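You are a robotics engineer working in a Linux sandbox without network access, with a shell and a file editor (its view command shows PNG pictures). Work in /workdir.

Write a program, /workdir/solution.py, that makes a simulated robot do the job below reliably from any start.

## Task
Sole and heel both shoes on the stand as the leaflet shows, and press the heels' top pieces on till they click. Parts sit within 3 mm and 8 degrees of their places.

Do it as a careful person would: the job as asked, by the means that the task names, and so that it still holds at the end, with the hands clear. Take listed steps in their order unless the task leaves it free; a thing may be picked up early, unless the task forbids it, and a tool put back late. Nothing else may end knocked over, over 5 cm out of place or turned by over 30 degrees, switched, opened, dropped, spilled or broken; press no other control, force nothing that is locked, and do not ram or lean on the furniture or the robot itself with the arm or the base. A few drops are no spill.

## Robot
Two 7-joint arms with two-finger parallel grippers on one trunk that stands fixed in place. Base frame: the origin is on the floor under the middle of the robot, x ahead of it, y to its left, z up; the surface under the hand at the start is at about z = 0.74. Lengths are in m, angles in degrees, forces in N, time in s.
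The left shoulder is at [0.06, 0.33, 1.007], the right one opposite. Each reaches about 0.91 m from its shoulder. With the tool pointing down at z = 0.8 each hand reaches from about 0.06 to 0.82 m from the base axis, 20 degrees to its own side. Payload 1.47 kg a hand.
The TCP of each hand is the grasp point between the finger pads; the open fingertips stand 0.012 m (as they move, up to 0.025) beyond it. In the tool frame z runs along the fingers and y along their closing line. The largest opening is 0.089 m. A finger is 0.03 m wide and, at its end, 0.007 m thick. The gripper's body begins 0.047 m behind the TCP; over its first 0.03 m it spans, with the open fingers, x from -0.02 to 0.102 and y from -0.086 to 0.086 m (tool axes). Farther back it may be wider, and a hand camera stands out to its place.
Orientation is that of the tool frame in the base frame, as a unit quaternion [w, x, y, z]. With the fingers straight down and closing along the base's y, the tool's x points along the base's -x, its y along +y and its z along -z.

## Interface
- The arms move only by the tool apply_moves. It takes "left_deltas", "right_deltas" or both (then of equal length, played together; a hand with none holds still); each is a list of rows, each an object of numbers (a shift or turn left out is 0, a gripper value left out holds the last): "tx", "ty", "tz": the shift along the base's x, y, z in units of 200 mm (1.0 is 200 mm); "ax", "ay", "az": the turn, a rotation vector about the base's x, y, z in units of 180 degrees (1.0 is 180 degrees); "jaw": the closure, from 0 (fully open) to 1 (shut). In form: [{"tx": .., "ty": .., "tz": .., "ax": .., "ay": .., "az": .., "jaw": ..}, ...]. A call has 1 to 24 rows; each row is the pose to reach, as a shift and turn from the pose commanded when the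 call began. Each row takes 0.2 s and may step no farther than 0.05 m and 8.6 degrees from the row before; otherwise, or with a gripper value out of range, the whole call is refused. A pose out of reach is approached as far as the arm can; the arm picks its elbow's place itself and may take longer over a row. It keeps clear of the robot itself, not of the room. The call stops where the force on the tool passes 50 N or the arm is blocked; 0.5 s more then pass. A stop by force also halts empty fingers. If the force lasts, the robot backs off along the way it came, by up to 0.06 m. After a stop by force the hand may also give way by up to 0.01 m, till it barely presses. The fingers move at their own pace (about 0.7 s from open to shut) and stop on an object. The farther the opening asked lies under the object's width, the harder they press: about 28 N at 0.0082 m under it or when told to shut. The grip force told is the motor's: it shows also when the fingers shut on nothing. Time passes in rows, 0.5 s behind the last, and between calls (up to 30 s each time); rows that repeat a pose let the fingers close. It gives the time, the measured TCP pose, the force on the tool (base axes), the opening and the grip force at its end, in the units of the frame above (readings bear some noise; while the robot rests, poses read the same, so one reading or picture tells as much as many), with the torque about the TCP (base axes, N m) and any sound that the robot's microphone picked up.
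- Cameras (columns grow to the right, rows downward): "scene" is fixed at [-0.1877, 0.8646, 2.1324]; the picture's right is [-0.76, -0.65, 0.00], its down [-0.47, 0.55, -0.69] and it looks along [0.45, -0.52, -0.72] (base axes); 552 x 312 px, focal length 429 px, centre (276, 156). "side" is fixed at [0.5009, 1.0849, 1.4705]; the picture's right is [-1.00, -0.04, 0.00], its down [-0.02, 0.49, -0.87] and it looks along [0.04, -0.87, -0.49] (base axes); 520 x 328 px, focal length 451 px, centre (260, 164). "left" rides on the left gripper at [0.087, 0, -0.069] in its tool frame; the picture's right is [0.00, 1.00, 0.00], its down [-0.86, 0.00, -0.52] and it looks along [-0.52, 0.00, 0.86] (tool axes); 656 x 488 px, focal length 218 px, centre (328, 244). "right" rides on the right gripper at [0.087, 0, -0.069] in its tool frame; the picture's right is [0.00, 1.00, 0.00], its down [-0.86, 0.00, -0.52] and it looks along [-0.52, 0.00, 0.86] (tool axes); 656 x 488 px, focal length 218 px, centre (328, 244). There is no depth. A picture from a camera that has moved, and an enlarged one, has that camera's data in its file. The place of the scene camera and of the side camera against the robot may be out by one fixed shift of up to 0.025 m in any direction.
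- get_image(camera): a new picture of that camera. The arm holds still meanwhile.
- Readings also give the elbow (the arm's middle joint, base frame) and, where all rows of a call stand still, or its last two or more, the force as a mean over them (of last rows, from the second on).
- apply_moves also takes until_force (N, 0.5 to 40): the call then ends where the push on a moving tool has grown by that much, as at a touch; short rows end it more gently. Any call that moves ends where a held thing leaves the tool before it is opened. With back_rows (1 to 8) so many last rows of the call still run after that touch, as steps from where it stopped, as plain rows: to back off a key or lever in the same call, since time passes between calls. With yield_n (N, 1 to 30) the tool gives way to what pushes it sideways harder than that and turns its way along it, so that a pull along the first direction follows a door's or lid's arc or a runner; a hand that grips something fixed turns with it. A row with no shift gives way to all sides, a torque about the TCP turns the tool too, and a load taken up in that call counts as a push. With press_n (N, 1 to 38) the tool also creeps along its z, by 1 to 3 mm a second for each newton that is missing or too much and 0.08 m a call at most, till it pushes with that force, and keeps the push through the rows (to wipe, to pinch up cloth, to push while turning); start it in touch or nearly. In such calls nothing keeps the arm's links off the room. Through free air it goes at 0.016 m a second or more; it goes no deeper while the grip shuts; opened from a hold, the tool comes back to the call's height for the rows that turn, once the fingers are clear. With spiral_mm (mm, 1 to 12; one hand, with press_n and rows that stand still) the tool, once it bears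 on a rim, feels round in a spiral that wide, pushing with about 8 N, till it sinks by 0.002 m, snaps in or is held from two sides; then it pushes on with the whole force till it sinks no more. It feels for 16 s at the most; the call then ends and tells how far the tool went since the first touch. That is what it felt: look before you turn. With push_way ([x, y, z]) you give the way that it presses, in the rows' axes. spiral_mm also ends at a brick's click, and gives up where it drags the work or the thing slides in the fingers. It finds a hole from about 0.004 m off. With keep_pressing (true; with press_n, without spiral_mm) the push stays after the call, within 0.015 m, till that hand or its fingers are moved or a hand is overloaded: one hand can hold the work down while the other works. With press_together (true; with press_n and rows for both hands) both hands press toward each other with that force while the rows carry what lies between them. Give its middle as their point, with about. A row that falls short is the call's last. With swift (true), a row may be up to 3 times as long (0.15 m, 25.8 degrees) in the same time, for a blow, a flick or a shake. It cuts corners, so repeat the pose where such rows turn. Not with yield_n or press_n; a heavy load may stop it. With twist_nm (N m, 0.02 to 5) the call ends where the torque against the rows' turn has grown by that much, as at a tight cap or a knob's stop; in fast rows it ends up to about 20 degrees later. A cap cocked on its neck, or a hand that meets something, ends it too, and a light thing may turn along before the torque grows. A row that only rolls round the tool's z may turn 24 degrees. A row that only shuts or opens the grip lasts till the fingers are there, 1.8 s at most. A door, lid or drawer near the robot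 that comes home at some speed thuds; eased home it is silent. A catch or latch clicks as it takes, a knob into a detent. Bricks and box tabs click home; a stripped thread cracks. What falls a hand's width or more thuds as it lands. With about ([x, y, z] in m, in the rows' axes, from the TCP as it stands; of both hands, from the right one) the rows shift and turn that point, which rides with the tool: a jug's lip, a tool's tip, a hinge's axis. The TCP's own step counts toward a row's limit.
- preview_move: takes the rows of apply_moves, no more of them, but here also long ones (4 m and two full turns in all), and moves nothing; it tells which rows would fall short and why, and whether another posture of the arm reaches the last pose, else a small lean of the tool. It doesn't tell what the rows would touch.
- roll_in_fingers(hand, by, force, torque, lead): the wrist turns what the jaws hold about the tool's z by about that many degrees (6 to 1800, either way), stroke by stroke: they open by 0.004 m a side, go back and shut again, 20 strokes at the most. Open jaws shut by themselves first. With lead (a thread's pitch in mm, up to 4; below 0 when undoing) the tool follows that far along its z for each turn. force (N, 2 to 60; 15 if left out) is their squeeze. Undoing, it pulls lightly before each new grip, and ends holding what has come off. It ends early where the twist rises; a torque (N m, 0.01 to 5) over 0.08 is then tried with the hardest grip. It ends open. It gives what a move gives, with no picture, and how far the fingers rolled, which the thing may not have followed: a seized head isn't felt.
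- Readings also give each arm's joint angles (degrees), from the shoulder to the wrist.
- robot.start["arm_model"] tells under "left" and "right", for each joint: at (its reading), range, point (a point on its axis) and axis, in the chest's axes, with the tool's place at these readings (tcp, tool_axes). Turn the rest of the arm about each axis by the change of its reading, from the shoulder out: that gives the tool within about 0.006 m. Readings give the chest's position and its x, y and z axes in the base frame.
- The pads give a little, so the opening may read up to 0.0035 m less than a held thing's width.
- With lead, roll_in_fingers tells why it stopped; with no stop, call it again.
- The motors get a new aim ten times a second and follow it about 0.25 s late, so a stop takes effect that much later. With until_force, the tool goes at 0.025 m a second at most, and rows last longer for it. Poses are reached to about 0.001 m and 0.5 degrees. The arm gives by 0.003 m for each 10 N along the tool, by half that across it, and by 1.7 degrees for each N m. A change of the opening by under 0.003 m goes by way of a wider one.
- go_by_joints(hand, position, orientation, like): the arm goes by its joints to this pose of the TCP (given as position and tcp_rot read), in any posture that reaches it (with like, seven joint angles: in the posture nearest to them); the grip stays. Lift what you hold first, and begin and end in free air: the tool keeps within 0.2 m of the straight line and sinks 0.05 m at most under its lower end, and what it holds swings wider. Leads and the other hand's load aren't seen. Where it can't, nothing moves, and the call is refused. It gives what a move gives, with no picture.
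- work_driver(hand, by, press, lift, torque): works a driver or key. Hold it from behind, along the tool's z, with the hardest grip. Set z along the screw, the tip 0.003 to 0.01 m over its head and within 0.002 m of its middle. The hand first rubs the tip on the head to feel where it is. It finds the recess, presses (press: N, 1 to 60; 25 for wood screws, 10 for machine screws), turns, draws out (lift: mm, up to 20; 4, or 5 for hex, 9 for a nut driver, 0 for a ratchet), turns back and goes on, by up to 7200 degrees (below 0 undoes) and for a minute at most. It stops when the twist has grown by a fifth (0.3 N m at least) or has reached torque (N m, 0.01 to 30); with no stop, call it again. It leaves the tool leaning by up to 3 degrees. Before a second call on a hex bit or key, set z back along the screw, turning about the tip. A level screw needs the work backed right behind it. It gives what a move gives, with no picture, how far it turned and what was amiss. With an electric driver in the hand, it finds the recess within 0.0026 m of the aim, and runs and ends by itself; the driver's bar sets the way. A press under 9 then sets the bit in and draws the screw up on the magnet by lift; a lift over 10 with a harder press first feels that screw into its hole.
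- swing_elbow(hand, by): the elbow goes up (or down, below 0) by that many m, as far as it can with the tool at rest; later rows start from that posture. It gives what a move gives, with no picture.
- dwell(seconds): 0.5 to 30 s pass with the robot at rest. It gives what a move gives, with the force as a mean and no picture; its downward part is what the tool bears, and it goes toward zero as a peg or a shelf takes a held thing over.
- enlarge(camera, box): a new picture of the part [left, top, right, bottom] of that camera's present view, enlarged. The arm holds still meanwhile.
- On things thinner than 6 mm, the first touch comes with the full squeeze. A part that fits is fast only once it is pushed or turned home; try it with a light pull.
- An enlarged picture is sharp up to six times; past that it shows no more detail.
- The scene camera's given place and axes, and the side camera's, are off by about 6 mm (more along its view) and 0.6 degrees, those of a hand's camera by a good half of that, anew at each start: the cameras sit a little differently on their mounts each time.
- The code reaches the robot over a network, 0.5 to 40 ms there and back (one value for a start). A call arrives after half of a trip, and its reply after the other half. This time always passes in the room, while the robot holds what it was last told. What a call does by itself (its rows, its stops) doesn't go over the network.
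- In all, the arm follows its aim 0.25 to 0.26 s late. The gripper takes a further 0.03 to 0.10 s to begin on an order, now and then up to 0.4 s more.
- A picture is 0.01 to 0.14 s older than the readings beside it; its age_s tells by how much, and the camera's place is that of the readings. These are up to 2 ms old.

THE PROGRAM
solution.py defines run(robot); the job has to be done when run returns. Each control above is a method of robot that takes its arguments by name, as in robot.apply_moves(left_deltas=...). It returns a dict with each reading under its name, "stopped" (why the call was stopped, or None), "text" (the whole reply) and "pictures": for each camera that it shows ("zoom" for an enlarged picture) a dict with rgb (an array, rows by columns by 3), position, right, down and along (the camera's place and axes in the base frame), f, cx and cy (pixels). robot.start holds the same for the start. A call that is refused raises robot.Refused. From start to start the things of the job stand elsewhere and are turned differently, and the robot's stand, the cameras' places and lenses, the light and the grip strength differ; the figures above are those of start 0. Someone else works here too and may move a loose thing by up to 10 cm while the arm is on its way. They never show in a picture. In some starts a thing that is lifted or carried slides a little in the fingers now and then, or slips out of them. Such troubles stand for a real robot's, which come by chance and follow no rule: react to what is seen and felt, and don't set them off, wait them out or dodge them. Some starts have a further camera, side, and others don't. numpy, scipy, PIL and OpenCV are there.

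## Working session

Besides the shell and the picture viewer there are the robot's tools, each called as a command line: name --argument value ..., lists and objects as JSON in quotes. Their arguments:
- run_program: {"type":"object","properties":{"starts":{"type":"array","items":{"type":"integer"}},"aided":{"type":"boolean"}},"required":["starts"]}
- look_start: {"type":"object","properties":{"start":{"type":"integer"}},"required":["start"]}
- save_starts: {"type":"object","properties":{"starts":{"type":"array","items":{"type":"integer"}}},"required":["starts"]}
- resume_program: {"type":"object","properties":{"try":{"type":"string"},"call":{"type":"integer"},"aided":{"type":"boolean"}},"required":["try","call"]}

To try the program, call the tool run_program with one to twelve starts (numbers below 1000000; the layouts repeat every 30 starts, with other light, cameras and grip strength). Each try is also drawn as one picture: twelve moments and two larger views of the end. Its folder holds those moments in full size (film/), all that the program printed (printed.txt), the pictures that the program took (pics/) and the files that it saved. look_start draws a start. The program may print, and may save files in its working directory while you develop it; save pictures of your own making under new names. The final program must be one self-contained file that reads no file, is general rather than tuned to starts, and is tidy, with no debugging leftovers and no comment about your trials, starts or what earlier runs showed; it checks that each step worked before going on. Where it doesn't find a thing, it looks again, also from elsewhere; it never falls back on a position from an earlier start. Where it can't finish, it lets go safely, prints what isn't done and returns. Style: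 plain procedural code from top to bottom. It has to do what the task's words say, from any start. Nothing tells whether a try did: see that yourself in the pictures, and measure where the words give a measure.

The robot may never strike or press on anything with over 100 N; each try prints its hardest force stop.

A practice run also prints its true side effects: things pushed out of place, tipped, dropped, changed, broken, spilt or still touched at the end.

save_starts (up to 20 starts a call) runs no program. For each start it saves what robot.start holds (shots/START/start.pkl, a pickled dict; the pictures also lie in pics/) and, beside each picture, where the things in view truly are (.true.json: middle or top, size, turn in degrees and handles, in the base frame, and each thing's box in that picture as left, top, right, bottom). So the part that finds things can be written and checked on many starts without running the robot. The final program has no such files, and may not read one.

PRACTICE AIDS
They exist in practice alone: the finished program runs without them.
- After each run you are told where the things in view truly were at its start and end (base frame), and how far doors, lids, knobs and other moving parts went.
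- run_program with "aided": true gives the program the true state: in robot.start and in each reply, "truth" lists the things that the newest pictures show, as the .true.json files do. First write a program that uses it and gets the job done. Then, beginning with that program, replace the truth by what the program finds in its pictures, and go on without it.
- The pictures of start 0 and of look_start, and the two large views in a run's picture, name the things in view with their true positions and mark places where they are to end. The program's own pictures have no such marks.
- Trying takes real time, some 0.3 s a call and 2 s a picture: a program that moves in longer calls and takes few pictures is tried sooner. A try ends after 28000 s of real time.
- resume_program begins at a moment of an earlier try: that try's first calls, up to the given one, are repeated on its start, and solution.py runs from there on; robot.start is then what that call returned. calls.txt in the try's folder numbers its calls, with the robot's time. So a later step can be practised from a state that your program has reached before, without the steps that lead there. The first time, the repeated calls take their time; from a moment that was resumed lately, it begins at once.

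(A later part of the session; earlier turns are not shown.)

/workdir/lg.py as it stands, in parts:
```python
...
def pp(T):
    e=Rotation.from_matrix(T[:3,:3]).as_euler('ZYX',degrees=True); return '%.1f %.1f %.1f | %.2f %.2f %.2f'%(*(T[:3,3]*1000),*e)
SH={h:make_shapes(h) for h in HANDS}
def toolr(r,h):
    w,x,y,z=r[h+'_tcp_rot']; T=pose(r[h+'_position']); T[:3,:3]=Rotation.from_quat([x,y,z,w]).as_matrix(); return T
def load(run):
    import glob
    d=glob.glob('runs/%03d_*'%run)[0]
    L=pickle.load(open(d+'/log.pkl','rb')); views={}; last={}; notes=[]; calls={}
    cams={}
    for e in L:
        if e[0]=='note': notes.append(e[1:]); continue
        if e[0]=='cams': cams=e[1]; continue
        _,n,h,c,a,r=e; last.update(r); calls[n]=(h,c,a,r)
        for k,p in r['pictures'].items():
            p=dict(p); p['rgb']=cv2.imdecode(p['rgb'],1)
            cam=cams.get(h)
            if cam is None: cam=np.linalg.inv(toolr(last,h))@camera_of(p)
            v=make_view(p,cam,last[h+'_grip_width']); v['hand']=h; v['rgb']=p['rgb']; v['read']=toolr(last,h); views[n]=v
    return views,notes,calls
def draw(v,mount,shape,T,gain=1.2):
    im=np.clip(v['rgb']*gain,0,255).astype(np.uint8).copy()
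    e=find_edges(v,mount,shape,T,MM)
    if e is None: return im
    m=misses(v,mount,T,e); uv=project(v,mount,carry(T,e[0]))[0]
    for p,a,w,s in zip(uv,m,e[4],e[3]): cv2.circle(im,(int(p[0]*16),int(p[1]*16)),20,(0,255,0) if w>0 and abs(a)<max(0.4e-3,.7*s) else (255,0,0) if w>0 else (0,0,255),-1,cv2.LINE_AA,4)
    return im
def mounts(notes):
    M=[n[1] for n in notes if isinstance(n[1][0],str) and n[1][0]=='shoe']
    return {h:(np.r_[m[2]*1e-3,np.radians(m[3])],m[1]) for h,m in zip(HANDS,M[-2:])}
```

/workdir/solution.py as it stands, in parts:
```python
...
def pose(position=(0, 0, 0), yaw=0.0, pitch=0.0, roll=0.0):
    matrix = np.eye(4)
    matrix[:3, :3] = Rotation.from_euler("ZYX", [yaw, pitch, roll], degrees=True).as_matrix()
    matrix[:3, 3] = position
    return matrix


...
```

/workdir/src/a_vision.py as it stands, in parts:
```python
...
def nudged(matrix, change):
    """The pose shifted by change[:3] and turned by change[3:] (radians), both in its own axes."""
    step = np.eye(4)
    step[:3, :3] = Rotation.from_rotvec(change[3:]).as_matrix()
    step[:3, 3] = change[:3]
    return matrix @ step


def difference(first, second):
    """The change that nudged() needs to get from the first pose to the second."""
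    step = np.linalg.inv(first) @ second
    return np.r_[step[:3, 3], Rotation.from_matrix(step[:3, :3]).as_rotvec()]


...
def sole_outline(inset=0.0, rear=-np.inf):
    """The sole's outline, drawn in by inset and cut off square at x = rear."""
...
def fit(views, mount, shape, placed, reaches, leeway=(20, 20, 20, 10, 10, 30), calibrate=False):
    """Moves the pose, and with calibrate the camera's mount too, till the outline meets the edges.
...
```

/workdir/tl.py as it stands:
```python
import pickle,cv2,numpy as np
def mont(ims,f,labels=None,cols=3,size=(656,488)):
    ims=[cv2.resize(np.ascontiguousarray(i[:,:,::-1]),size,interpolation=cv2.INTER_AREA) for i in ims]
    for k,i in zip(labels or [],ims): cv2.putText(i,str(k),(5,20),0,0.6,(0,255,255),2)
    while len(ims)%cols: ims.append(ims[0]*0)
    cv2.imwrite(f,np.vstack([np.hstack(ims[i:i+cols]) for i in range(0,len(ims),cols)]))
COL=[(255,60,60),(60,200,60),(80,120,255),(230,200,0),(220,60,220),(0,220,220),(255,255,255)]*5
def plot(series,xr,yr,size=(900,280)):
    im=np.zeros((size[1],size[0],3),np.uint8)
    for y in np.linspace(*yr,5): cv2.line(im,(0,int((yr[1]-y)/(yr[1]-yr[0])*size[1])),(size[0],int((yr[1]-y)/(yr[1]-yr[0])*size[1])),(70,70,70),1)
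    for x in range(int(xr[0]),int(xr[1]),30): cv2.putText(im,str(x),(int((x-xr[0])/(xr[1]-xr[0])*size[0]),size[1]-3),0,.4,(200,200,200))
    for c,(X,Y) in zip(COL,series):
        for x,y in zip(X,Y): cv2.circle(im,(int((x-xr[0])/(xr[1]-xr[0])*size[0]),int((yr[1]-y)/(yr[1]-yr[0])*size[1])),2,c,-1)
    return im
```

```bash
cd /workdir; for s in 3 5; do echo START $s; grep -vE "NEW|   truth .*shank" runs/018_start$s/printed.txt | sed "s/'hardest press of base, trunk or arm so far: 36 N'//" | grep -v "TEXT \[\]" | cut -c1-200 | head -85; done
```

```text
START 3
#3 8s ===== left shoe
#17 30s first [539.7 75.2 869.3 | 0.1 -0.0 -0.0] [-0.9, -0.44, -7.49] [-0.12, 0.25, 0.04] [0.82, 0.75, 0.9, 0.73, 0.65, 0.65]
#20 37s shoe [539.7 75.2 871.1 | 0.1 -0.0 -0.0] [-0.85, 0.22, -9.21] [-0.08, 0.24, 0.04] [0.82, 0.73, 0.87, 0.73, 0.65, 0.68]
#22 42s ===== right shoe
#36 64s first [540.1 -44.3 870.3 | 0.1 0.0 0.0] [0.55, 1.08, -7.04] [0.01, 0.14, 0.29] [0.86, 0.77, 0.97, 0.64, 0.69, 0.65]
#39 70s shoe [540.1 -44.3 871.0 | 0.1 0.0 0.0] [0.59, 1.39, -7.73] [0.04, 0.14, 0.3] [0.85, 0.77, 0.96, 0.64, 0.67, 0.63]
#41 75s ===== left shank
#42 75s found [750.2 432.5 756.3 | 9.1 0.9 -0.4]
#45 81s measure [747.2 431.2 759.9 | 9.0 0.0 0.0] 0.9786
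#47 83s measure [747.4 431.1 760.2 | 9.0 0.0 -0.0] 0.9929
#49 86s   settle [-0.02, 0.02, -0.67] False [-0.8, -0.2, -0.8]
#51 89s   settle [-0.92, 0.52, -0.47] False [-0.3, -0.5, 0.6]
#52 90s grip 0.015 0.0148 25.7 [0.4, -0.1, 0.1] [-5.9, 45.3, -2.8, 88.7, 2.2, 28.1, 0.0]
#56 98s travel None [23.6, 18.6, 4.1, 105.9, -15.3, 40.7, 38.0]
#57 98s in hand [-0.12, 1.05, 0.31] [-0.18, -0.25, 0.21] 0.8056 0.0148 [611.7 72.7 899.0 | 0.2 -0.2 -0.0]
#59 103s   enter False [-0.1, -0.12, 7.16] [0.5, 0.1, 0.0] [0.01, 0.03, 0.01]
#64 109s measure [611.8 71.1 870.8 | -0.1 0.0 -0.0] 0.9214
#64 109s check [0.06, -0.16, -0.32] [0.03, 0.01, -0.14]
#66 113s ===== right shank
#67 113s found [710.5 -351.1 759.1 | 1.4 1.6 -0.3]
#70 118s measure [709.5 -350.6 760.1 | 1.5 -0.0 -0.0] 0.9714
#72 120s measure [709.5 -350.4 759.9 | 1.5 -0.0 -0.0] 0.9929
#74 124s   settle [0.76, -0.11, 0.25] False [0.3, 0.1, 0.8]
#75 125s grip 0.015 0.0148 26.3 [0.1, -0.3, 0.1] [2.9, 38.1, -5.0, 101.7, 9.9, 22.5, -10.5]
#79 133s travel None [31.5, 21.4, -1.8, 101.8, -12.3, 41.8, 38.4]
#80 133s in hand [0.26, 0.28, 0.79] [-0.04, -0.38, -0.14] 0.8816 0.0148 [612.3 -39.6 899.2 | -0.2 -0.2 -0.0]
#82 137s   enter False [-0.28, -0.31, 6.42] [0.0, -0.6, -0.1] [0.02, 0.01, 0.01]
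#87 144s measure [612.1 -40.4 870.5 | -0.1 0.0 -0.0] 0.9214
#87 144s check [-0.05, -0.11, -0.56] [-0.0, -0.0, -0.19]
#90 149s ===== left cork filler
#91 149s found [619.2 411.0 760.7 | 8.9 1.1 0.1]
#94 154s    truth left-foot cork filler [0.638, 0.414, 0.757] 9 0 [0.754, 0.76]
#94 154s measure [619.0 411.0 760.0 | 8.8 0.0 0.0] 1
#96 156s    truth left-foot cork filler [0.638, 0.414, 0.757] 9 0 [0.754, 0.76]
#96 156s measure [619.0 411.1 760.2 | 8.7 -0.0 0.0] 0.986
#98 159s   settle [-0.3, -0.76, -0.12] False [0.0, 0.9, 1.0]
#99 160s grip 0.05633 0.056 25.4 [-0.3, -0.1, -0.2] [0.4, 28.9, -8.7, 114.1, 7.4, 29.4, -4.3]
#103 169s travel None [23.5, 35.7, 0.2, 78.3, -4.1, 58.8, 25.8]
#104 169s    truth left-foot cork filler [0.692, 0.074, 0.889] 1 3 [0.885, 0.894]
#104 169s in hand [0.11, -0.8, 1.09] [-3.3, -0.5, 0.38] 0.9746 0.056 [673.3 74.1 892.6 | 0.5 -0.6 -3.4]
#106 172s   settle [0.18, 0.31, 0.43] False [-0.7, 0.0, 0.1]
#111 177s    truth left-foot cork filler [0.693, 0.076, 0.868] 0 0 [0.865, 0.871]
#111 177s measure [673.5 75.6 871.0 | -0.2 0.0 -0.0] 0.993
#111 177s check [-0.19, 0.22, -0.13] [0.03, 0.01, -0.27]
#113 182s ===== right cork filler
#115 183s found [579.5 -354.3 760.3 | 1.5 0.2 -0.4]
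#118 187s    truth right-foot cork filler [0.598, -0.354, 0.757] 1 0 [0.754, 0.76]
#118 187s measure [579.4 -354.1 760.0 | 1.7 0.0 -0.0] 0.958
#120 189s    truth right-foot cork filler [0.598, -0.354, 0.757] 1 0 [0.754, 0.76]
#120 189s measure [579.3 -353.8 760.0 | 1.6 0.0 -0.0] 0.9371
#122 193s   settle [-0.35, 0.46, -0.31] False [0.2, 0.0, -0.2]
#123 194s grip 0.05633 0.0564 25.6 [-0.4, 0.0, -0.1] [13.3, 25.6, -16.1, 118.8, 11.9, 35.1, -12.2]
#127 202s travel None [30.9, 45.0, -9.8, 62.2, 6.5, 71.5, 22.3]
#128 202s    truth right-foot cork filler [0.693, -0.044, 0.889] -1 3 [0.884, 0.893]
#128 202s in hand [-0.11, 0.18, -1.22] [-0.43, 5.6, 2.42] 0.7177 0.0564 [674.3 -44.2 890.1 | 2.5 5.5 -0.2]
#129 205s travel None [33.7, 39.2, -11.5, 73.2, 4.7, 61.5, 25.6]
#130 205s    truth right-foot cork filler [0.693, -0.045, 0.893] -3 6 [0.885, 0.901]
#130 205s in hand [-0.0, -0.09, -0.5] [-0.88, 1.55, 0.73] 0.7317 0.0564 [674.0 -44.7 891.7 | 1.1 1.6 -0.9]
#132 209s   settle [0.03, -0.43, 0.24] False [-0.1, -0.8, 0.9]
#137 215s    truth right-foot cork filler [0.693, -0.045, 0.87] -2 6 [0.863, 0.878]
#137 215s measure [674.2 -43.7 874.4 | -1.6 2.4 5.1] 0.986
#137 215s check [0.05, 0.51, 3.4] [5.18, 2.27, -1.79]
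#141 226s eased [0.58, -0.04, -0.0] [-0.7, 0.1, 5.7]
#145 230s    truth right-foot cork filler [0.692, -0.045, 0.87] -2 6 [0.863, 0.878]
#145 230s measure [673.7 -43.6 874.2 | -1.6 2.2 5.2] 1
#145 230s check [-0.44, 0.56, 3.14] [5.18, 2.16, -1.8]
#149 241s eased [1.47, -0.28, -0.06] [-1.0, -0.1, 4.9]
#153 246s    truth right-foot cork filler [0.691, -0.045, 0.87] -2 6 [0.863, 0.878]
#153 246s measure [672.8 -43.9 874.2 | -1.6 2.1 5.1] 1
#153 246s check [-1.31, 0.3, 3.16] [5.1, 1.99, -1.76]
#157 257s eased [1.54, 1.07, 0.39] [-0.5, 0.3, 5.1]
#161 261s    truth right-foot cork filler [0.691, -0.045, 0.87] -2 6 [0.863, 0.878]
#161 261s measure [672.9 -43.4 874.1 | -1.6 2.1 5.2] 1
#161 261s check [-1.26, 0.75, 3.09] [5.26, 2.05, -1.8]
#163 266s TEXT ['the right forearm leant on something, up to 21 N', 'stopped in row 13 (right hand): the arm was blocked; the commanded pose is now the measured one']
#164 267s TEXT ['the right forearm leant on something, up to 7 N']
Not done: right cork filler, left outsole, right outsole, left cream lift, right cream lift, left brown lift, right brown lift, left orange lift, right orange lift, left red lift, right red lift, left
cpu 17.059457766
START 5
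#4 9s ===== left shoe
#18 34s first [590.0 -24.6 870.1 | 0.1 -0.0 -0.0] [0.73, 0.66, 0.72] [-0.34, -0.29, -0.22] [0.82, 0.83, 0.94, 0.76, 0.63, 0.74]
#21 40s shoe [590.0 -24.6 871.0 | 0.1 -0.0 -0.0] [0.77, 1.01, -0.09] [-0.31, -0.29, -0.22] [0.82, 0.83, 0.93, 0.76, 0.63, 0.74]
#23 46s ===== right shoe
#37 67s first [589.9 -144.0 870.5 | 0.1 0.0 -0.0] [-3.05, -2.69, -0.06] [-0.51, -0.26, 0.03] [0.74, 0.73, 0.92, 0.7, 0.76, 0.66]
#40 73s shoe [589.8 -144.0 871.1 | 0.1 0.0 -0.0] [-3.0, -2.45, -0.65] [-0.5, -0.26, 0.04] [0.74, 0.73, 0.92, 0.66, 0.76, 0.66]
#43 79s ===== left shank
#44 79s found [735.5 307.8 755.4 | 171.1 -0.6 0.2]
#47 84s measure [733.4 306.5 760.0 | -9.0 0.0 0.0] 0.9786
#49 86s measure [733.2 306.3 759.9 | -9.0 -0.0 0.0] 0.9929
#51 89s   settle [-0.18, 0.09, -0.13] False [-0.8, -0.8, -0.1]
#52 90s grip 0.015 0.0147 27.1 [0.3, 0.4, -0.3] [1.7, 41.9, 0.1, 94.4, 4.7, 26.4, -11.5]
#56 99s travel None [33.9, 37.6, -0.7, 76.2, -11.6, 51.9, 39.4]
#57 99s in hand [-0.11, 0.09, 0.38] [-0.34, 0.0, -0.47] 0.9028 0.0147 [661.8 -29.6 899.1 | -0.2 -0.1 -0.5]
#59 103s   enter False [-0.49, 0.34, 7.06] [0.2, 0.0, -0.3] [-0.01, -0.04, 0.02]
#64 109s measure [661.7 -28.2 871.1 | -0.0 0.0 -0.0] 0.9071
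#64 109s check [-0.3, 0.3, 0.1] [0.01, 0.02, -0.12]
#66 113s ===== right shank
#68 114s found [772.8 -487.4 755.7 | 0.3 0.7 0.2]
#71 119s measure [770.1 -486.5 760.1 | 0.1 0.0 0.0] 0.9786
#73 121s measure [770.2 -486.5 760.2 | 0.2 0.0 0.0] 0.9857
#75 125s   settle [-0.82, -0.01, 0.76] False [-0.4, 0.4, 0.0]
#77 127s   settle [0.88, -0.41, 0.06] False [-0.1, -0.4, 0.3]
#78 128s grip 0.015 0.0147 27.7 [-0.2, -1.1, 0.1] [2.1, 55.1, -22.3, 74.0, 33.4, 39.3, -32.1]
#82 137s travel None [44.8, 25.2, -29.6, 100.6, 9.4, 40.6, 12.9]
#83 137s in hand [0.01, 0.27, 0.4] [-0.3, -0.32, 0.04] 0.9306 0.0147 [663.4 -139.4 899.9 | 0.2 -0.3 -0.3]
#85 141s   enter False [-0.44, -0.12, 6.05] [0.1, 0.1, -0.1] [-0.01, -0.01, -0.01]
#90 147s measure [660.9 -140.1 870.4 | 0.2 0.0 -0.0] 0.9143
#90 147s check [-0.9, -0.14, -0.74] [0.01, -0.0, 0.14]
#93 153s ===== left cork filler
#94 153s found [604.8 327.8 758.3 | -9.0 -0.6 0.0]
#97 158s    truth left-foot cork filler [0.623, 0.324, 0.757] -9 0 [0.754, 0.76]
#97 158s measure [604.7 326.9 759.9 | -9.3 0.0 0.0] 1
#99 160s    truth left-foot cork filler [0.623, 0.324, 0.757] -9 0 [0.754, 0.76]
#99 160s measure [604.8 326.8 760.2 | -9.3 0.0 0.0] 1
#101 163s   settle [0.43, 0.44, 0.15] False [-0.8, -0.5, 0.1]
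#102 165s grip 0.05633 0.056 28.3 [0.0, -0.9, 0.1] [6.9, 23.5, -3.6, 128.8, 33.2, 6.6, -37.9]
#106 174s travel None [37.5, 48.5, -11.7, 62.4, -3.3, 50.3, 32.9]
#107 174s    truth left-foot cork filler [0.744, -0.024, 0.889] 0 1 [0.885, 0.892]
#107 174s in hand [0.22, 0.35, 0.17] [1.44, -0.48, -0.14] 0.9918 0.056 [725.1 -23.8 891.9 | 0.1 -0.5 1.4]
#109 177s   settle [-0.28, -0.06, 0.49] False [-0.9, 0.5, 0.0]
#114 182s    truth left-foot cork filler [0.742, -0.024, 0.868] 0 0 [0.865, 0.871]
#114 182s measure [723.1 -24.5 871.0 | -0.3 0.0 0.0] 0.972
#114 182s check [-0.89, -0.05, -0.01] [0.01, 0.02, -0.36]
#116 187s ===== right cork filler
#117 187s found [640.8 -487.4 757.5 | 0.5 0.1 0.0]
#120 192s    truth right-foot cork filler [0.659, -0.488, 0.757] 0 0 [0.754, 0.76]
#120 192s measure [640.5 -486.8 760.3 | 0.4 0.0 -0.0] 1
#122 193s    truth right-foot cork filler [0.659, -0.488, 0.757] 0 0 [0.754, 0.76]
#122 193s measure [640.1 -487.1 760.1 | 0.4 0.0 -0.0] 0.993
#124 197s   settle [0.74, 0.75, 0.55] False [-0.4, 0.7, 0.8]
#125 199s grip 0.05633 0.0205 27.9 [0.0, -0.9, 13.1] [-3.7, 31.9, -12.3, 109.7, 21.3, 25.6, -32.1]
#128 203s doubtful 1.192 [640.1 -507.7 739.0 | -5.4 1.3 0.2]
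#129 203s    truth right-foot cork filler [0.664, -0.507, 0.755] 1 22 [0.742, 0.768]
#129 203s measure [643.5 -507.4 747.2 | -3.4 7.3 10.3] 0.6993
#129 203s found [643.5 -507.4 747.2 | -3.4 7.3 10.3]
#131 207s    truth right-foot cork filler [0.664, -0.507, 0.755] 1 22 [0.742, 0.768]
#131 207s measure [649.8 -503.7 756.9 | -0.8 24.9 -21.8] 0.8322
#133 210s    truth right-foot cork filler [0.664, -0.507, 0.755] 1 22 [0.742, 0.768]
#133 210s measure [646.0 -507.3 753.4 | 1.7 1.1 15.5] 0.7762
#134 213s TEXT ['the right wrist leant on something, up to 39 N', , 'stopped in row 10 (right hand): the arm was blocked (hand on something outside); the commanded pose is now the measured one']
#135 213s found [643.4 -505.3 747.5 | -1.2 -0.9 0.2]
#136 216s TEXT ['the right wrist leant on something, up to 8 N', ]
#137 216s    truth right-foot cork filler [0.664, -0.507, 0.755] 1 22 [0.742, 0.768]
#137 216s measure [649.7 -503.7 757.1 | -1.0 25.5 -22.3] 0.8392
#139 219s    truth right-foot cork filler [0.664, -0.507, 0.755] 1 22 [0.742, 0.768]
#139 219s measure [646.8 -506.7 754.4 | 2.4 0.3 16.1] 0.7832
#140 222s TEXT ['the right wrist leant on something, up to 30 N', , 'stopped in row 11 (right hand): the arm was blocked (hand on something outside); the commanded pose is now the measured one']
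#141 222s found [643.2 -505.2 746.9 | -1.9 -0.7 -0.5]
#142 224s TEXT ['the right wrist leant on something, up to 7 N', ]
#143 224s    truth right-foot cork filler [0.664, -0.507, 0.755] 1 22 [0.742, 0.768]
#143 224s measure [649.2 -503.7 754.5 | -1.0 22.3 -20.9] 0.8042
#145 228s    truth right-foot cork filler [0.664, -0.507, 0.755] 1 22 [0.742, 0.768]
#145 228s measure [647.5 -505.8 756.4 | 1.9 0.4 16.7] 0.8561
#146 230s TEXT ['the right wrist leant on something, up to 13 N', , 'stopped in row 9 (right hand): the arm was blocked; the commanded pose is now the measured one']
#147 230s found [644.7 -505.0 749.0 | -0.5 1.1 -0.0]
#148 233s TEXT ['the right wrist leant on something, up to 6 N', ]
#149 233s    truth right-foot cork filler [0.664, -0.507, 0.755] 1 22 [0.742, 0.768]
#149 233s measure [649.6 -503.9 756.3 | -1.6 24.9 -24.2] 0.8112
#151 237s    truth right-foot cork filler [0.664, -0.507, 0.755] 1 22 [0.742, 0.768]
#151 237s measure [646.8 -506.9 754.6 | 2.0 0.9 16.1] 0.8042
#152 240s TEXT ['the right wrist leant on something, up to 41 N', , 'stopped in row 11 (right hand): the arm was blocked (hand on something outside); the commanded pose is now the measured one']
#153 240s found [643.3 -505.2 747.4 | -1.3 -1.0 0.4]
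#155 242s    truth right-foot cork filler [0.664, -0.507, 0.755] 1 22 [0.742, 0.768]
#155 242s measure [649.7 -503.8 755.8 | -1.4 24.2 -23.1] 0.8042
```

```bash
cd /workdir; ls -la --time-style=full-iso runs/018_start*/printed.txt runs/018_start*/solution.py; cat > t11.py <<'E'
import pickle,sys,numpy as np
from lg import *
d,a0,a1=sys.argv[1],int(sys.argv[2]),int(sys.argv[3])
L=pickle.load(open('runs/%s/log.pkl'%d,'rb'))
for e in L:
    if e[0]=='call' and a0<=e[1]<=a1:
        _,n,h,c,a,r=e
        if c not in('apply_moves','swing_elbow','go_by_joints'): print(n,c); continue
        rows=a.get(h+'_deltas',[{}]); l=rows[-1]
        T=toolr(r,h)@pose(roll=180)
        print(n,h,c[:5],a.get('until_force'),len(rows),np.round([l.get(k,0)*200 for k in('tx','ty','tz')],1),np.round([l.get(k,0)*180 for k in('ax','ay','az')]),'->',pp(T),r[h+'_contact_force'],r[h+'_grip_width'],r[h+'_joint angles'],'elb',np.round(r[h+'_elbow'],2),str(r['stopped'])[:60])
E
python t11.py 018_start1 152 166; python t11.py 018_start3 157 164
```

```text
-rw-r--r-- 1 agent agent 10414 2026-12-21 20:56:01.580551534 +0000 runs/018_start1/printed.txt
-rw-r--r-- 1 agent agent 45271 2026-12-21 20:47:25.072045010 +0000 runs/018_start1/solution.py
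-rw-r--r-- 1 agent agent 10152 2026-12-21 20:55:12.552549845 +0000 runs/018_start2/printed.txt
-rw-r--r-- 1 agent agent 45271 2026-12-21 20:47:24.523830421 +0000 runs/018_start2/solution.py
-rw-r--r-- 1 agent agent  6373 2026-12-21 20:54:04.136547487 +0000 runs/018_start3/printed.txt
-rw-r--r-- 1 agent agent 45271 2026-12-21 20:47:19.926968669 +0000 runs/018_start3/solution.py
-rw-r--r-- 1 agent agent  8659 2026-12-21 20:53:28.276546251 +0000 runs/018_start5/printed.txt
-rw-r--r-- 1 agent agent 45271 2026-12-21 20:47:22.163775257 +0000 runs/018_start5/solution.py
152 right apply None 2 [0 0 0] [0 0 0] -> 599.1 -377.5 780.3 | -12.37 -13.64 -0.02 [-0.1, -0.1, 0.1] 0.056 [3.0, 23.7, -7.4, 125.1, 2.7, 17.9, 6.5] elb [ 0.22 -0.33  1.25] None
153 right apply None 6 [ 0.  0. 30.] [0. 0. 0.] -> 599.4 -378.4 810.8 | -12.37 -13.64 -0.02 [-0.4, -0.8, 0.5] 0.056 [3.4, 19.7, -8.1, 124.8, 1.9, 22.2, 6.9] elb [ 0.21 -0.33  1.26] None
154 right apply None 7 [  0.    0.  165.5] [0. 0. 0.] -> 599.4 -377.7 976.0 | -12.37 -13.64 -0.02 [-1.1, 0.5, 0.4] 0.056 [4.6, 4.0, -9.2, 114.9, -1.7, 47.7, 8.9] elb [ 0.13 -0.34  1.3 ] None
155 right apply None 13 [117.6 329.8  -0. ] [-0. -0. 12.] -> 716.0 -46.2 974.8 | -0.12 -13.44 0.01 [0.6, -0.4, -0.3] 0.056 [24.3, 42.8, 1.5, 57.8, -7.3, 67.4, 27.4] elb [ 0.28 -0.23  1.19] None
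156 right apply None 7 [  7.6   2.6 -63.3] [-0. -0. -0.] -> 724.5 -45.8 913.5 | -0.13 -13.44 0.13 [-0.7, 0.9, -0.1] 0.056 [23.9, 45.8, 1.3, 62.9, -7.5, 59.3, 27.9] elb [ 0.29 -0.23  1.17] None
157 enlarge
158 right apply 6 5 [ -0.1   0.5 -11.7] [-1.  0. -0.] -> 724.4 -44.8 900.9 | -0.36 -13.67 -0.88 [0.4, -0.5, -0.6] 0.056 [24.7, 46.7, 0.6, 63.3, -8.3, 58.3, 29.3] elb [ 0.28 -0.23  1.17] None
159 right apply 5 4 [-0.1  0.1 -4.7] [ 0.  0. -0.] -> 720.0 -23.4 906.6 | 0.23 -14.25 0.89 [3.1, 22.1, 5.7] 0.0061 [25.4, 46.4, 1.6, 63.4, -7.9, 57.2, 29.6] elb [ 0.28 -0.22  1.17] stopped in row 4 (right hand): the force on the tool changed
160 right apply None 4 [  4.2 -21.2  -6.4] [-2.  1. -1.] -> 723.0 -43.2 900.2 | -0.53 -13.56 -0.40 [-2.7, -0.3, 3.9] 0.0 [24.6, 46.4, 0.8, 63.9, -8.1, 57.7, 29.2] elb [ 0.29 -0.23  1.17] stopped in row 1 (right hand): the force on the tool passed 
161 right apply 5 4 [ 1.2 -1.4 -4. ] [-0.  0. -0.] -> 723.0 -43.0 900.2 | -0.49 -13.56 -0.75 [0.4, 0.6, 1.3] 0.0 [24.8, 46.5, 0.7, 63.7, -8.2, 58.0, 29.4] elb [ 0.29 -0.22  1.17] stopped in row 4 (right hand): the force on the tool changed
162 right apply None 2 [ 1.2 -1.5  0. ] [-0.  0. -0.] -> 724.4 -44.5 899.9 | -0.49 -13.67 -0.75 [-0.2, 0.3, -0.1] 0.0 [24.6, 46.6, 0.6, 63.5, -8.2, 58.0, 29.2] elb [ 0.28 -0.23  1.17] None
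163 right apply 5 4 [-0.1 -0.  -3.9] [ 0.  0. -0.] -> 724.6 -44.8 899.8 | -0.50 -13.78 -0.63 [-1.4, -1.5, 3.5] 0.0 [24.6, 46.6, 0.7, 63.8, -8.1, 57.7, 29.2] elb [ 0.28 -0.23  1.17] None
164 right apply None 2 [-0.1  0.1  2.9] [-0.  0. -0.] -> 724.6 -44.8 899.8 | -0.50 -13.67 -0.63 [-0.6, 0.0, 3.0] 0.0 [24.6, 46.6, 0.6, 63.6, -8.2, 57.9, 29.2] elb [ 0.28 -0.23  1.17] None
165 right apply 5 4 [-0.1  0.1 -3.9] [-0.  0. -0.] -> 724.8 -44.8 899.8 | -0.49 -13.22 -0.75 [0.1, -0.4, 1.2] 0.0 [24.6, 47.2, 0.7, 62.5, -8.0, 58.9, 29.0] elb [ 0.29 -0.23  1.17] stopped in row 4 (right hand): the force on the tool changed
166 right apply None 5 [-0.2  0.1 12.1] [-0. -0. -0.] -> 725.2 -44.9 911.4 | -0.37 -13.33 -0.76 [0.3, 0.2, -0.7] 0.0 [24.6, 46.8, 0.7, 61.2, -8.0, 60.5, 28.8] elb [ 0.29 -0.22  1.17] None
157 right apply None 20 [ 1.3 -0.3  0. ] [0. 0. 0.] -> 694.9 -43.1 900.7 | 0.21 -10.33 0.21 [-0.5, 0.3, 5.1] 0.0 [31.7, 42.4, -9.6, 70.2, 2.7, 58.4, 23.7] elb [ 0.26 -0.21  1.19] None
158 right apply None 5 [ 0.  0. 20.] [0. 0. 0.] -> 694.5 -44.0 916.9 | 0.23 -10.21 -0.02 [-0.1, 0.0, 0.2] 0.0 [31.7, 41.7, -9.6, 68.7, 2.4, 60.8, 23.7] elb [ 0.26 -0.22  1.19] None
159 right apply None 6 [-10.1  -0.8  43. ] [-0.  0. -0.] -> 684.2 -44.7 959.1 | -0.19 -9.64 -0.44 [-1.3, 0.1, 0.5] 0.0 [32.1, 38.9, -9.8, 66.1, 1.9, 66.9, 24.5] elb [ 0.26 -0.22  1.2 ] None
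160 right apply None 2 [0 0 0] [0 0 0] -> 684.3 -44.7 959.0 | -0.19 -9.64 -0.44 [-0.1, 0.2, -0.4] 0.0891 [32.1, 38.9, -9.8, 66.1, 1.9, 66.9, 24.5] elb [ 0.26 -0.22  1.2 ] None
161 enlarge
162 right apply None 2 [ 0.   0.  14.5] [0. 0. 0.] -> 684.1 -44.7 974.3 | -0.19 -9.64 -0.44 [-0.3, -0.5, -0.5] 0.0891 [32.0, 38.9, -9.8, 63.7, 1.8, 69.3, 24.5] elb [ 0.26 -0.22  1.2 ] None
163 right apply None 16 [-194.3 -269.9   75.5] [  0. -10.   0.] -> 497.8 -304.1 1046.0 | 0.28 -19.58 -0.28 [0.3, -0.2, -0.2] 0.0891 [23.8, -23.7, -17.3, 132.3, -11.9, 51.4, 12.4] elb [ 0.   -0.37  1.29] stopped in row 13 (right hand): the arm was blocked; the com
164 right swing None 1 [0 0 0] [0 0 0] -> 497.9 -304.4 1046.1 | 0.28 -19.58 -0.28 [-0.4, 0.4, -0.6] 0.0891 [23.8, -23.7, -17.3, 132.3, -11.9, 51.4, 12.4] elb [ 0.   -0.37  1.29] None
```

View /workdir/runs/018_start3/film.png

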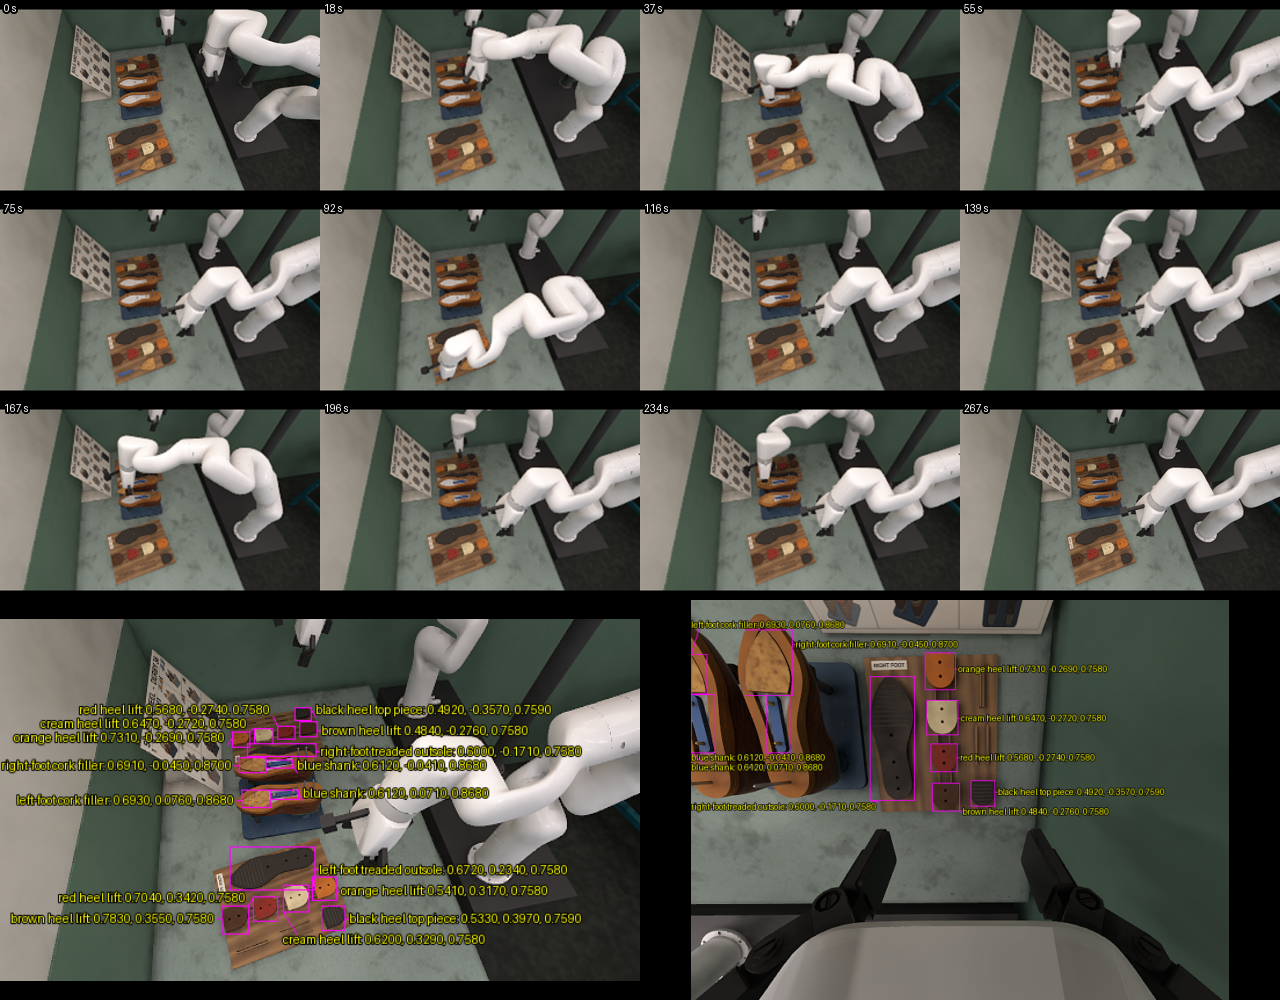

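```bash
cd /workdir; sed -i "s|d=glob.glob('runs/%03d_\*'%run)\[0\]|d=glob.glob('runs/%03d_*'%run)[0] if isinstance(run,int) else 'runs/'+run|" lg.py; cat > t12.py <<'E'
from lg import *
ims=[];lab=[]
for run,n,h in (('018_start3',128,'right'),('018_start1',126,'left'),('018_start3',137,'right'),('018_start5',131,'right')):
    V,N,C=load(run); M=mounts(N); sh=SH[h]['cork filler']
    T=[x for k,it in N if k==n for x in it if isinstance(x,np.ndarray) and x.shape==(4,4)][-1]
    ims.append(draw(V[n],M[h][0],sh,T)); lab.append(run+' %d'%n)
mont(ims,'v/a.png',lab,2,(656,488))
E
python t12.py
```

```text
(no output)
```

View /workdir/v/a.png

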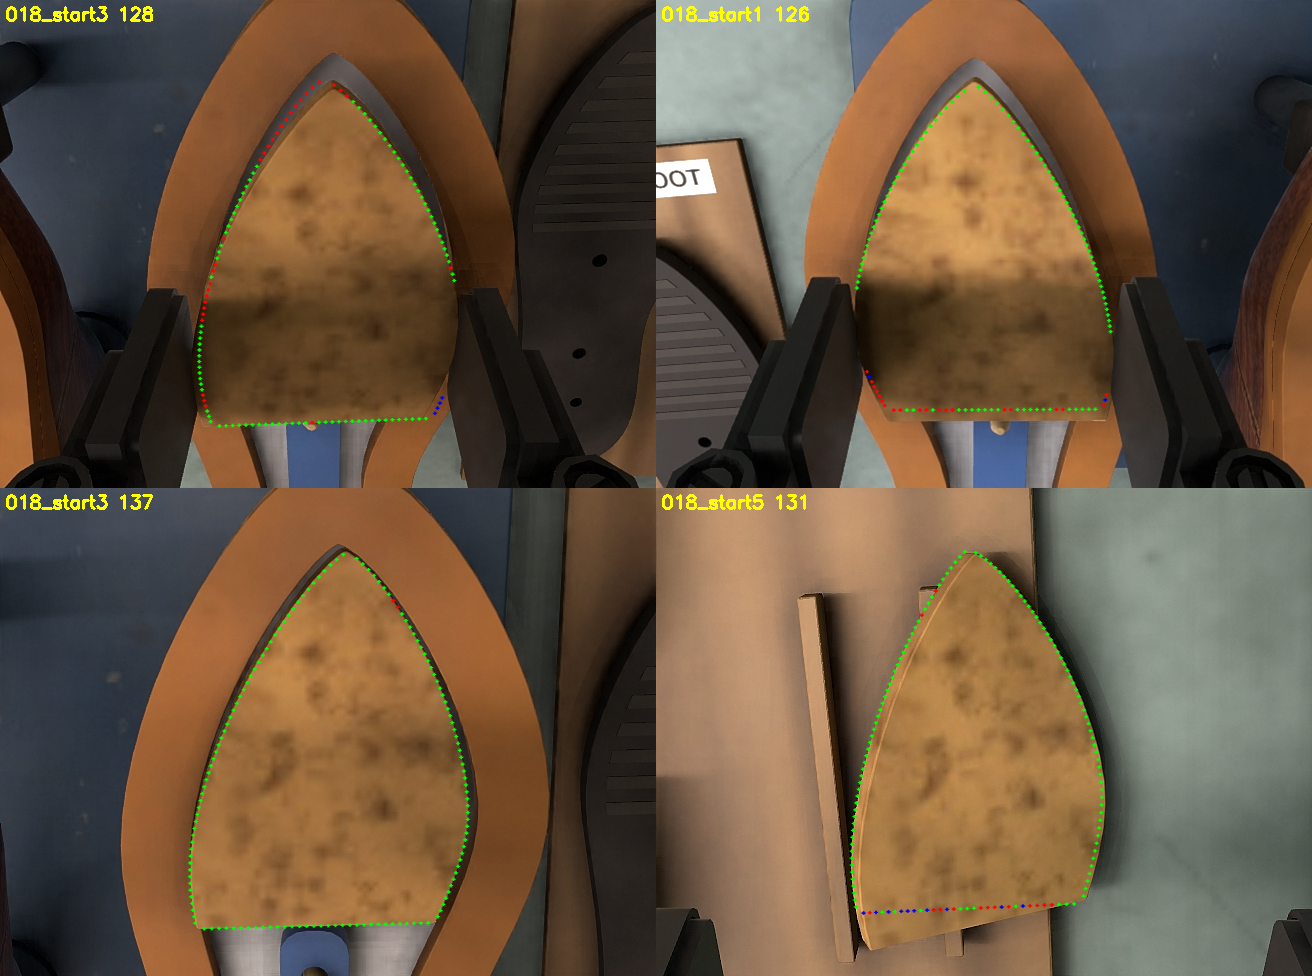

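```bash
cd /workdir; cat > t13.py <<'E'
from lg import *
import glob,os
# in-hand fits: compare schedules
for run in ['016_start6','018_start1','018_start2','018_start3','018_start5']:
    V,N,C=load(run); M=mounts(N); part=None
    for k,it in N:
        if isinstance(it[0],str) and it[0]=='=====': h,part=it[1],it[2]
        if isinstance(it[0],str) and it[0]=='in hand' and part in('cork filler','shank','outsole'):
            T=it[-1]; ch=np.r_[it[1]*1e-3,np.radians(it[2])]
            T0=T@np.linalg.inv(nudged(np.eye(4),ch)); sh=SH[h][part]; out=[]
            for sched,lee in (((5,4,3,2,1.5,1,.7),(8,5,4,3,5,8)),((2,2,1.5,1,1,.7),(8,5,4,3,5,8)),((3,2,2,1.5,1,.7),(3,2,2,2,1,3))):
                P,_,(s,)=fit([V[k]],M[h][0],sh,T0,sched,lee)
                d=difference(T0,P); out.append('%s %s %.2f'%(np.round(d[:3]*1e3,1),np.round(np.degrees(d[3:]),1),s))
            print(run[-6:],k,part[:4],' | '.join(out))
E
python t13.py
```

```text
start6 55 shan [ 0.1  0.1 -0. ] [-0.3  0.1 -0.1] 0.88 | [ 0.1  0.1 -0. ] [-0.2  0.1 -0.1] 0.88 | [ 0.1  0.1 -0. ] [-0.1  0.1 -0.1] 0.88
start6 78 shan [-0.3 -0.4  0.6] [-0.  -0.2 -0.1] 0.87 | [-0.3 -0.4  0.6] [-0.1 -0.2 -0.2] 0.87 | [-0.3 -0.4  0.5] [-0.  -0.1 -0.1] 0.87
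start6 104 cork [ 1.  -1.1  1.8] [-3.1 -0.4  0.1] 0.94 | [ 1.  -1.1  1.7] [-3.1 -0.4  0.1] 0.94 | [ 1.  -1.1  1.7] [-2.9 -0.1  0. ] 0.93
start6 128 cork [0.1 1.2 1. ] [ 2.3 -0.7 -0.3] 0.93 | [0.1 1.2 1. ] [ 2.3 -0.8 -0.3] 0.93 | [0.1 1.2 0.9] [ 2.3 -0.3 -0.3] 0.93
start6 154 outs [-6.2  0.6 -1.1] [-0.7  5.  -3.5] 0.81 | [-7.7  1.5  1.6] [-0.6  1.6 -2.2] 0.50 | [-6.1  1.1  1. ] [ 0.3  1.  -2.1] 0.39
start6 164 outs [-0.7  0.3  3.2] [-0.6  3.7 -2.8] 0.30 | [0.1 0.3 4.1] [ 0.8  2.  -2.4] 0.29 | [-0.3  0.3  3.2] [-0.3  0.8 -2.2] 0.29
start6 174 outs [-6.2  0.9  2.2] [-4.4  8.3 -3.4] 0.78 | [-1.8  0.4  1.5] [ 0.   3.5 -3.3] 0.32 | [-0.1  0.3  1.6] [ 0.2  0.9 -3.2] 0.29
start6 200 outs [-6.2 -0.9  0.3] [-0.8  0.1  3.9] 0.89 | [-6.2 -0.9  0.3] [-0.8  0.1  3.9] 0.89 | [-6.2 -0.9  0.3] [-0.8  0.1  3.9] 0.89
start6 210 outs [-6.6 -0.9  3.7] [0.  7.9 4.1] 0.82 | [ 0.8 -0.7  2.4] [2.  0.2 2. ] 0.35 | [ 0.8 -0.7  2.4] [1.4 0.3 2.1] 0.32
start1 74 shan [-0.1 -0.6  0.4] [ 0.  -0.  -0.1] 0.86 | [-0.1 -0.6  0.4] [ 0.1 -0.1 -0.1] 0.85 | [-0.1 -0.6  0.4] [-0.  -0.  -0.1] 0.86
start1 103 shan [-1.   0.3 -0.2] [-1.   0.8 -0.1] 0.85 | [-1.   0.3 -0.1] [-1.   0.8 -0.2] 0.87 | [-0.9  0.2  0.1] [-0.5  0.5 -0.2] 0.85
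start1 126 cork [ 0.   0.5 -1.3] [ 0.5 -4.9 -0.3] 0.81 | [-0.2  0.4  0.3] [-0.4  0.4  0.2] 0.98 | [-0.2  0.4  0.3] [-0.4  0.1  0.2] 0.99
start1 128 cork [-0.1 -0.1 -2.2] [-0.9 -3.   0.1] 0.88 | [-0.2 -0.1  0.1] [ 2.4  0.4 -0.2] 0.80 | [-0.3 -0.1 -2.9] [-0.9 -1.1  0.1] 0.87
start1 157 cork [0.1 0.  0.3] [ 0.6 -0.2  0.4] 0.98 | [0.1 0.  0.3] [ 0.6 -0.3  0.4] 0.98 | [0.1 0.  0.3] [ 0.6 -0.   0.5] 0.98
start2 60 shan [-1.4 -0.4 -0.2] [-0.1  0.3 -0.1] 0.89 | [-1.4 -0.4 -0.2] [-0.1  0.3 -0.1] 0.89 | [-1.3 -0.4 -0. ] [-0.   0.1 -0.1] 0.89
start2 83 shan [-0.2  0.9  0.6] [-0.1 -0.3 -0.8] 0.86 | [-0.2  0.9  0.6] [-0.  -0.3 -0.8] 0.86 | [-0.3  0.9  0.4] [-0.  -0.1 -0.8] 0.86
start2 106 cork [0.5 0.7 0.4] [ 0.8 -1.  -0.2] 0.98 | [0.5 0.7 0.4] [ 0.8 -0.9 -0.2] 0.98 | [0.6 0.7 0.2] [ 0.8 -0.2 -0.2] 0.98
start3 57 shan [-0.1  1.1  0.3] [-0.1 -0.3  0.2] 0.81 | [-0.1  1.1  0.3] [-0.2 -0.3  0.2] 0.81 | [-0.2  1.1  0.2] [-0.1 -0.1  0.2] 0.81
start3 80 shan [0.3 0.3 0.8] [-0.1 -0.4 -0.1] 0.88 | [0.3 0.3 0.8] [-0.  -0.4 -0.1] 0.88 | [0.2 0.3 0.6] [-0.  -0.2 -0.1] 0.88
start3 104 cork [ 0.1 -0.8  1.1] [-3.3 -0.5  0.4] 0.97 | [ 0.1 -0.8  1.1] [-3.3 -0.5  0.4] 0.97 | [ 0.1 -0.8  1. ] [-3.1 -0.1  0.3] 0.98
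start3 128 cork [ 0.1  0.2 -2.5] [-0.4 -1.   2.6] 0.69 | [-0.   0.  -0.7] [-0.8  4.   2.8] 0.73 | [0.  0.  0.7] [-0.8  0.3  2.9] 0.65
start3 130 cork [-0.  -0.1 -0.5] [-0.9  1.4  0.7] 0.71 | [-0.  -0.1 -0.4] [-0.8  1.2  0.6] 0.72 | [-0.  -0.1 -0.1] [-0.7  0.2  0.5] 0.71
start5 57 shan [-0.1  0.1  0.4] [-0.3  0.  -0.5] 0.90 | [-0.1  0.1  0.4] [-0.3 -0.  -0.5] 0.90 | [-0.1  0.1  0.4] [-0.1  0.  -0.5] 0.90
start5 83 shan [0.  0.3 0.4] [-0.3 -0.3  0. ] 0.93 | [0.  0.3 0.4] [-0.3 -0.3  0. ] 0.93 | [-0.   0.3  0.3] [-0.2 -0.2  0. ] 0.93
start5 107 cork [0.2 0.3 0.2] [ 1.4 -0.5 -0.1] 0.99 | [0.2 0.3 0.2] [ 1.5 -0.5 -0.1] 0.99 | [0.3 0.3 0.1] [ 1.4 -0.1 -0.1] 0.98
```

```bash
cd /workdir; cat > t14.py <<'E'
from lg import *
V,N,C=load('018_start3'); M=mounts(N); sh=SH['right']['cork filler']; k=128; m=M['right'][0]
it=[it for n,it in N if n==k and isinstance(it[0],str) and it[0]=='in hand'][0]
T=it[-1]; T0=T@np.linalg.inv(nudged(np.eye(4),np.r_[it[1]*1e-3,np.radians(it[2])]))
res=[]
for yaw in (-3,0,3):
  for roll in (-4,0,4):
    P,_,(s,)=fit([V[k]],m,sh,T0@pose(yaw=yaw,roll=roll),(2,2,1.5,1,1,.7),(8,5,4,3,5,8)); d=difference(T0,P); res.append((s,P))
    print(yaw,roll,np.round(d[:3]*1e3,1),np.round(np.degrees(d[3:]),1),round(s,2))
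P=max(res,key=lambda r:r[0])[1]
mont([np.clip(V[k]['rgb']*1.3,0,255).astype(np.uint8),draw(V[k],m,sh,P)],'v/a.png',['raw','best'],2,(820,610))
E
python t14.py
```

```text
-3 -4 [-0.   0.5 -0.7] [-4.5  1.6  2. ] 0.67
-3 0 [-2.5  0.4 -2.2] [-0.4 -0.4 -1.4] 0.64
-3 4 [-2.6  0.2 -1.7] [ 2.9  0.2 -1. ] 0.69
0 -4 [ 0.2  0.3 -0.4] [-4.7  1.5  2.1] 0.66
0 0 [-0.   0.  -0.7] [-0.8  4.   2.8] 0.73
0 4 [-1.4  0.  -1.3] [1.3 2.1 0.8] 0.76
3 -4 [-0.1  0.2  0.4] [-5.3 -1.9  3.1] 0.54
3 0 [-0.   0.  -0.7] [-0.8  4.   2.8] 0.73
3 4 [ 0.3 -0.2 -1.8] [5.1 2.7 3.3] 0.6
```

View /workdir/v/a.png

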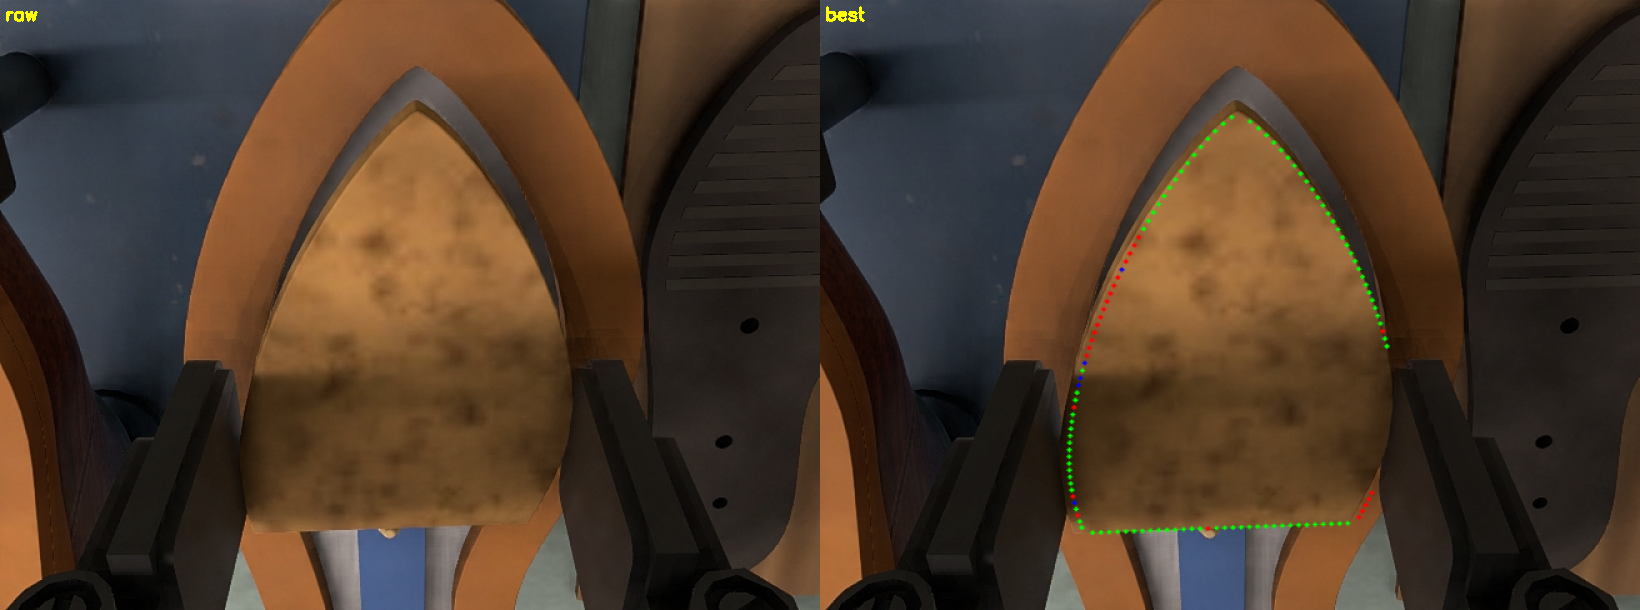

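```bash
cd /workdir; cat > t15.py <<'E'
from lg import *
o=sole_outline(15.85,114.2)
for a in range(-16,13,2):
    c,s=np.cos(np.radians(a)),np.sin(np.radians(a)); u=o@[c,s]; v=o@[-s,c]
    i,j=v.argmax(),v.argmin()
    print(a,'w %.2f'%np.ptp(v),'inner',np.round(o[i],1),'outer',np.round(o[j],1),'along %.1f %.1f'%(u[i],u[j]),'mid',np.round((o[i]+o[j])/2,1), 'flat',np.round([np.ptp(u[v>v.max()-.15]),np.ptp(u[v<v.min()+.15])],1))
print(o[:,0].min(),o[:,0].max()); m=cv2.moments(o.astype(np.float32)); print(m['m00'],m['m10']/m['m00'],m['m01']/m['m00'])
E
python t15.py
```

```text
-16 w 54.82 inner [145.   24.7] outer [124.5 -26.4] along 132.6 126.9 mid [134.7  -0.8] flat [10.7 10.4]
-14 w 54.70 inner [141.7  25.6] outer [127.2 -27.1] along 131.3 130.0 mid [134.4  -0.8] flat [10.4  8.9]
-12 w 54.71 inner [138.5  26.3] outer [129.2 -27.6] along 130.0 132.1 mid [133.9  -0.6] flat [10.1  7.9]
-10 w 54.83 inner [135.8  26.9] outer [130.8 -27.9] along 129.0 133.7 mid [133.3  -0.5] flat [9.3 7.3]
-8 w 55.03 inner [133.3  27.3] outer [132.3 -28.1] along 128.2 134.9 mid [132.8  -0.4] flat [8.9 6.7]
-6 w 55.29 inner [131.1  27.5] outer [133.7 -28.3] along 127.5 135.9 mid [132.4  -0.4] flat [8.4 6.2]
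-4 w 55.60 inner [129.1  27.7] outer [134.7 -28.4] along 126.8 136.4 mid [131.9  -0.3] flat [7.9 6. ]
-2 w 55.96 inner [127.2  27.8] outer [135.8 -28.5] along 126.2 136.7 mid [131.5  -0.3] flat [7.7 5.9]
0 w 56.34 inner [125.5  27.9] outer [136.8 -28.5] along 125.5 136.8 mid [131.2  -0.3] flat [7.7 6.1]
2 w 56.75 inner [123.7  27.8] outer [138.1 -28.5] along 124.6 137.0 mid [130.9  -0.3] flat [8.  6.4]
4 w 57.20 inner [121.8  27.7] outer [139.3 -28.4] along 123.5 137.0 mid [130.6  -0.3] flat [8.7 6.7]
6 w 57.71 inner [119.2  27.5] outer [140.8 -28.3] along 121.5 137.0 mid [130.   -0.4] flat [9.4 7.3]
8 w 58.30 inner [115.8  27.1] outer [142.6 -28. ] along 118.4 137.3 mid [129.2  -0.5] flat [6.9 7.7]
10 w 59.00 inner [114.4  26.9] outer [144.4 -27.8] along 117.3 137.4 mid [129.4  -0.4] flat [3.7 8.6]
12 w 59.71 inner [114.4  26.9] outer [146.8 -27.3] along 117.5 137.9 mid [130.6  -0.2] flat [2.1 9.4]
114.35588156493367 191.03023012423853
3149.3742866850184 145.22075788790778 -0.9611865963898742
```

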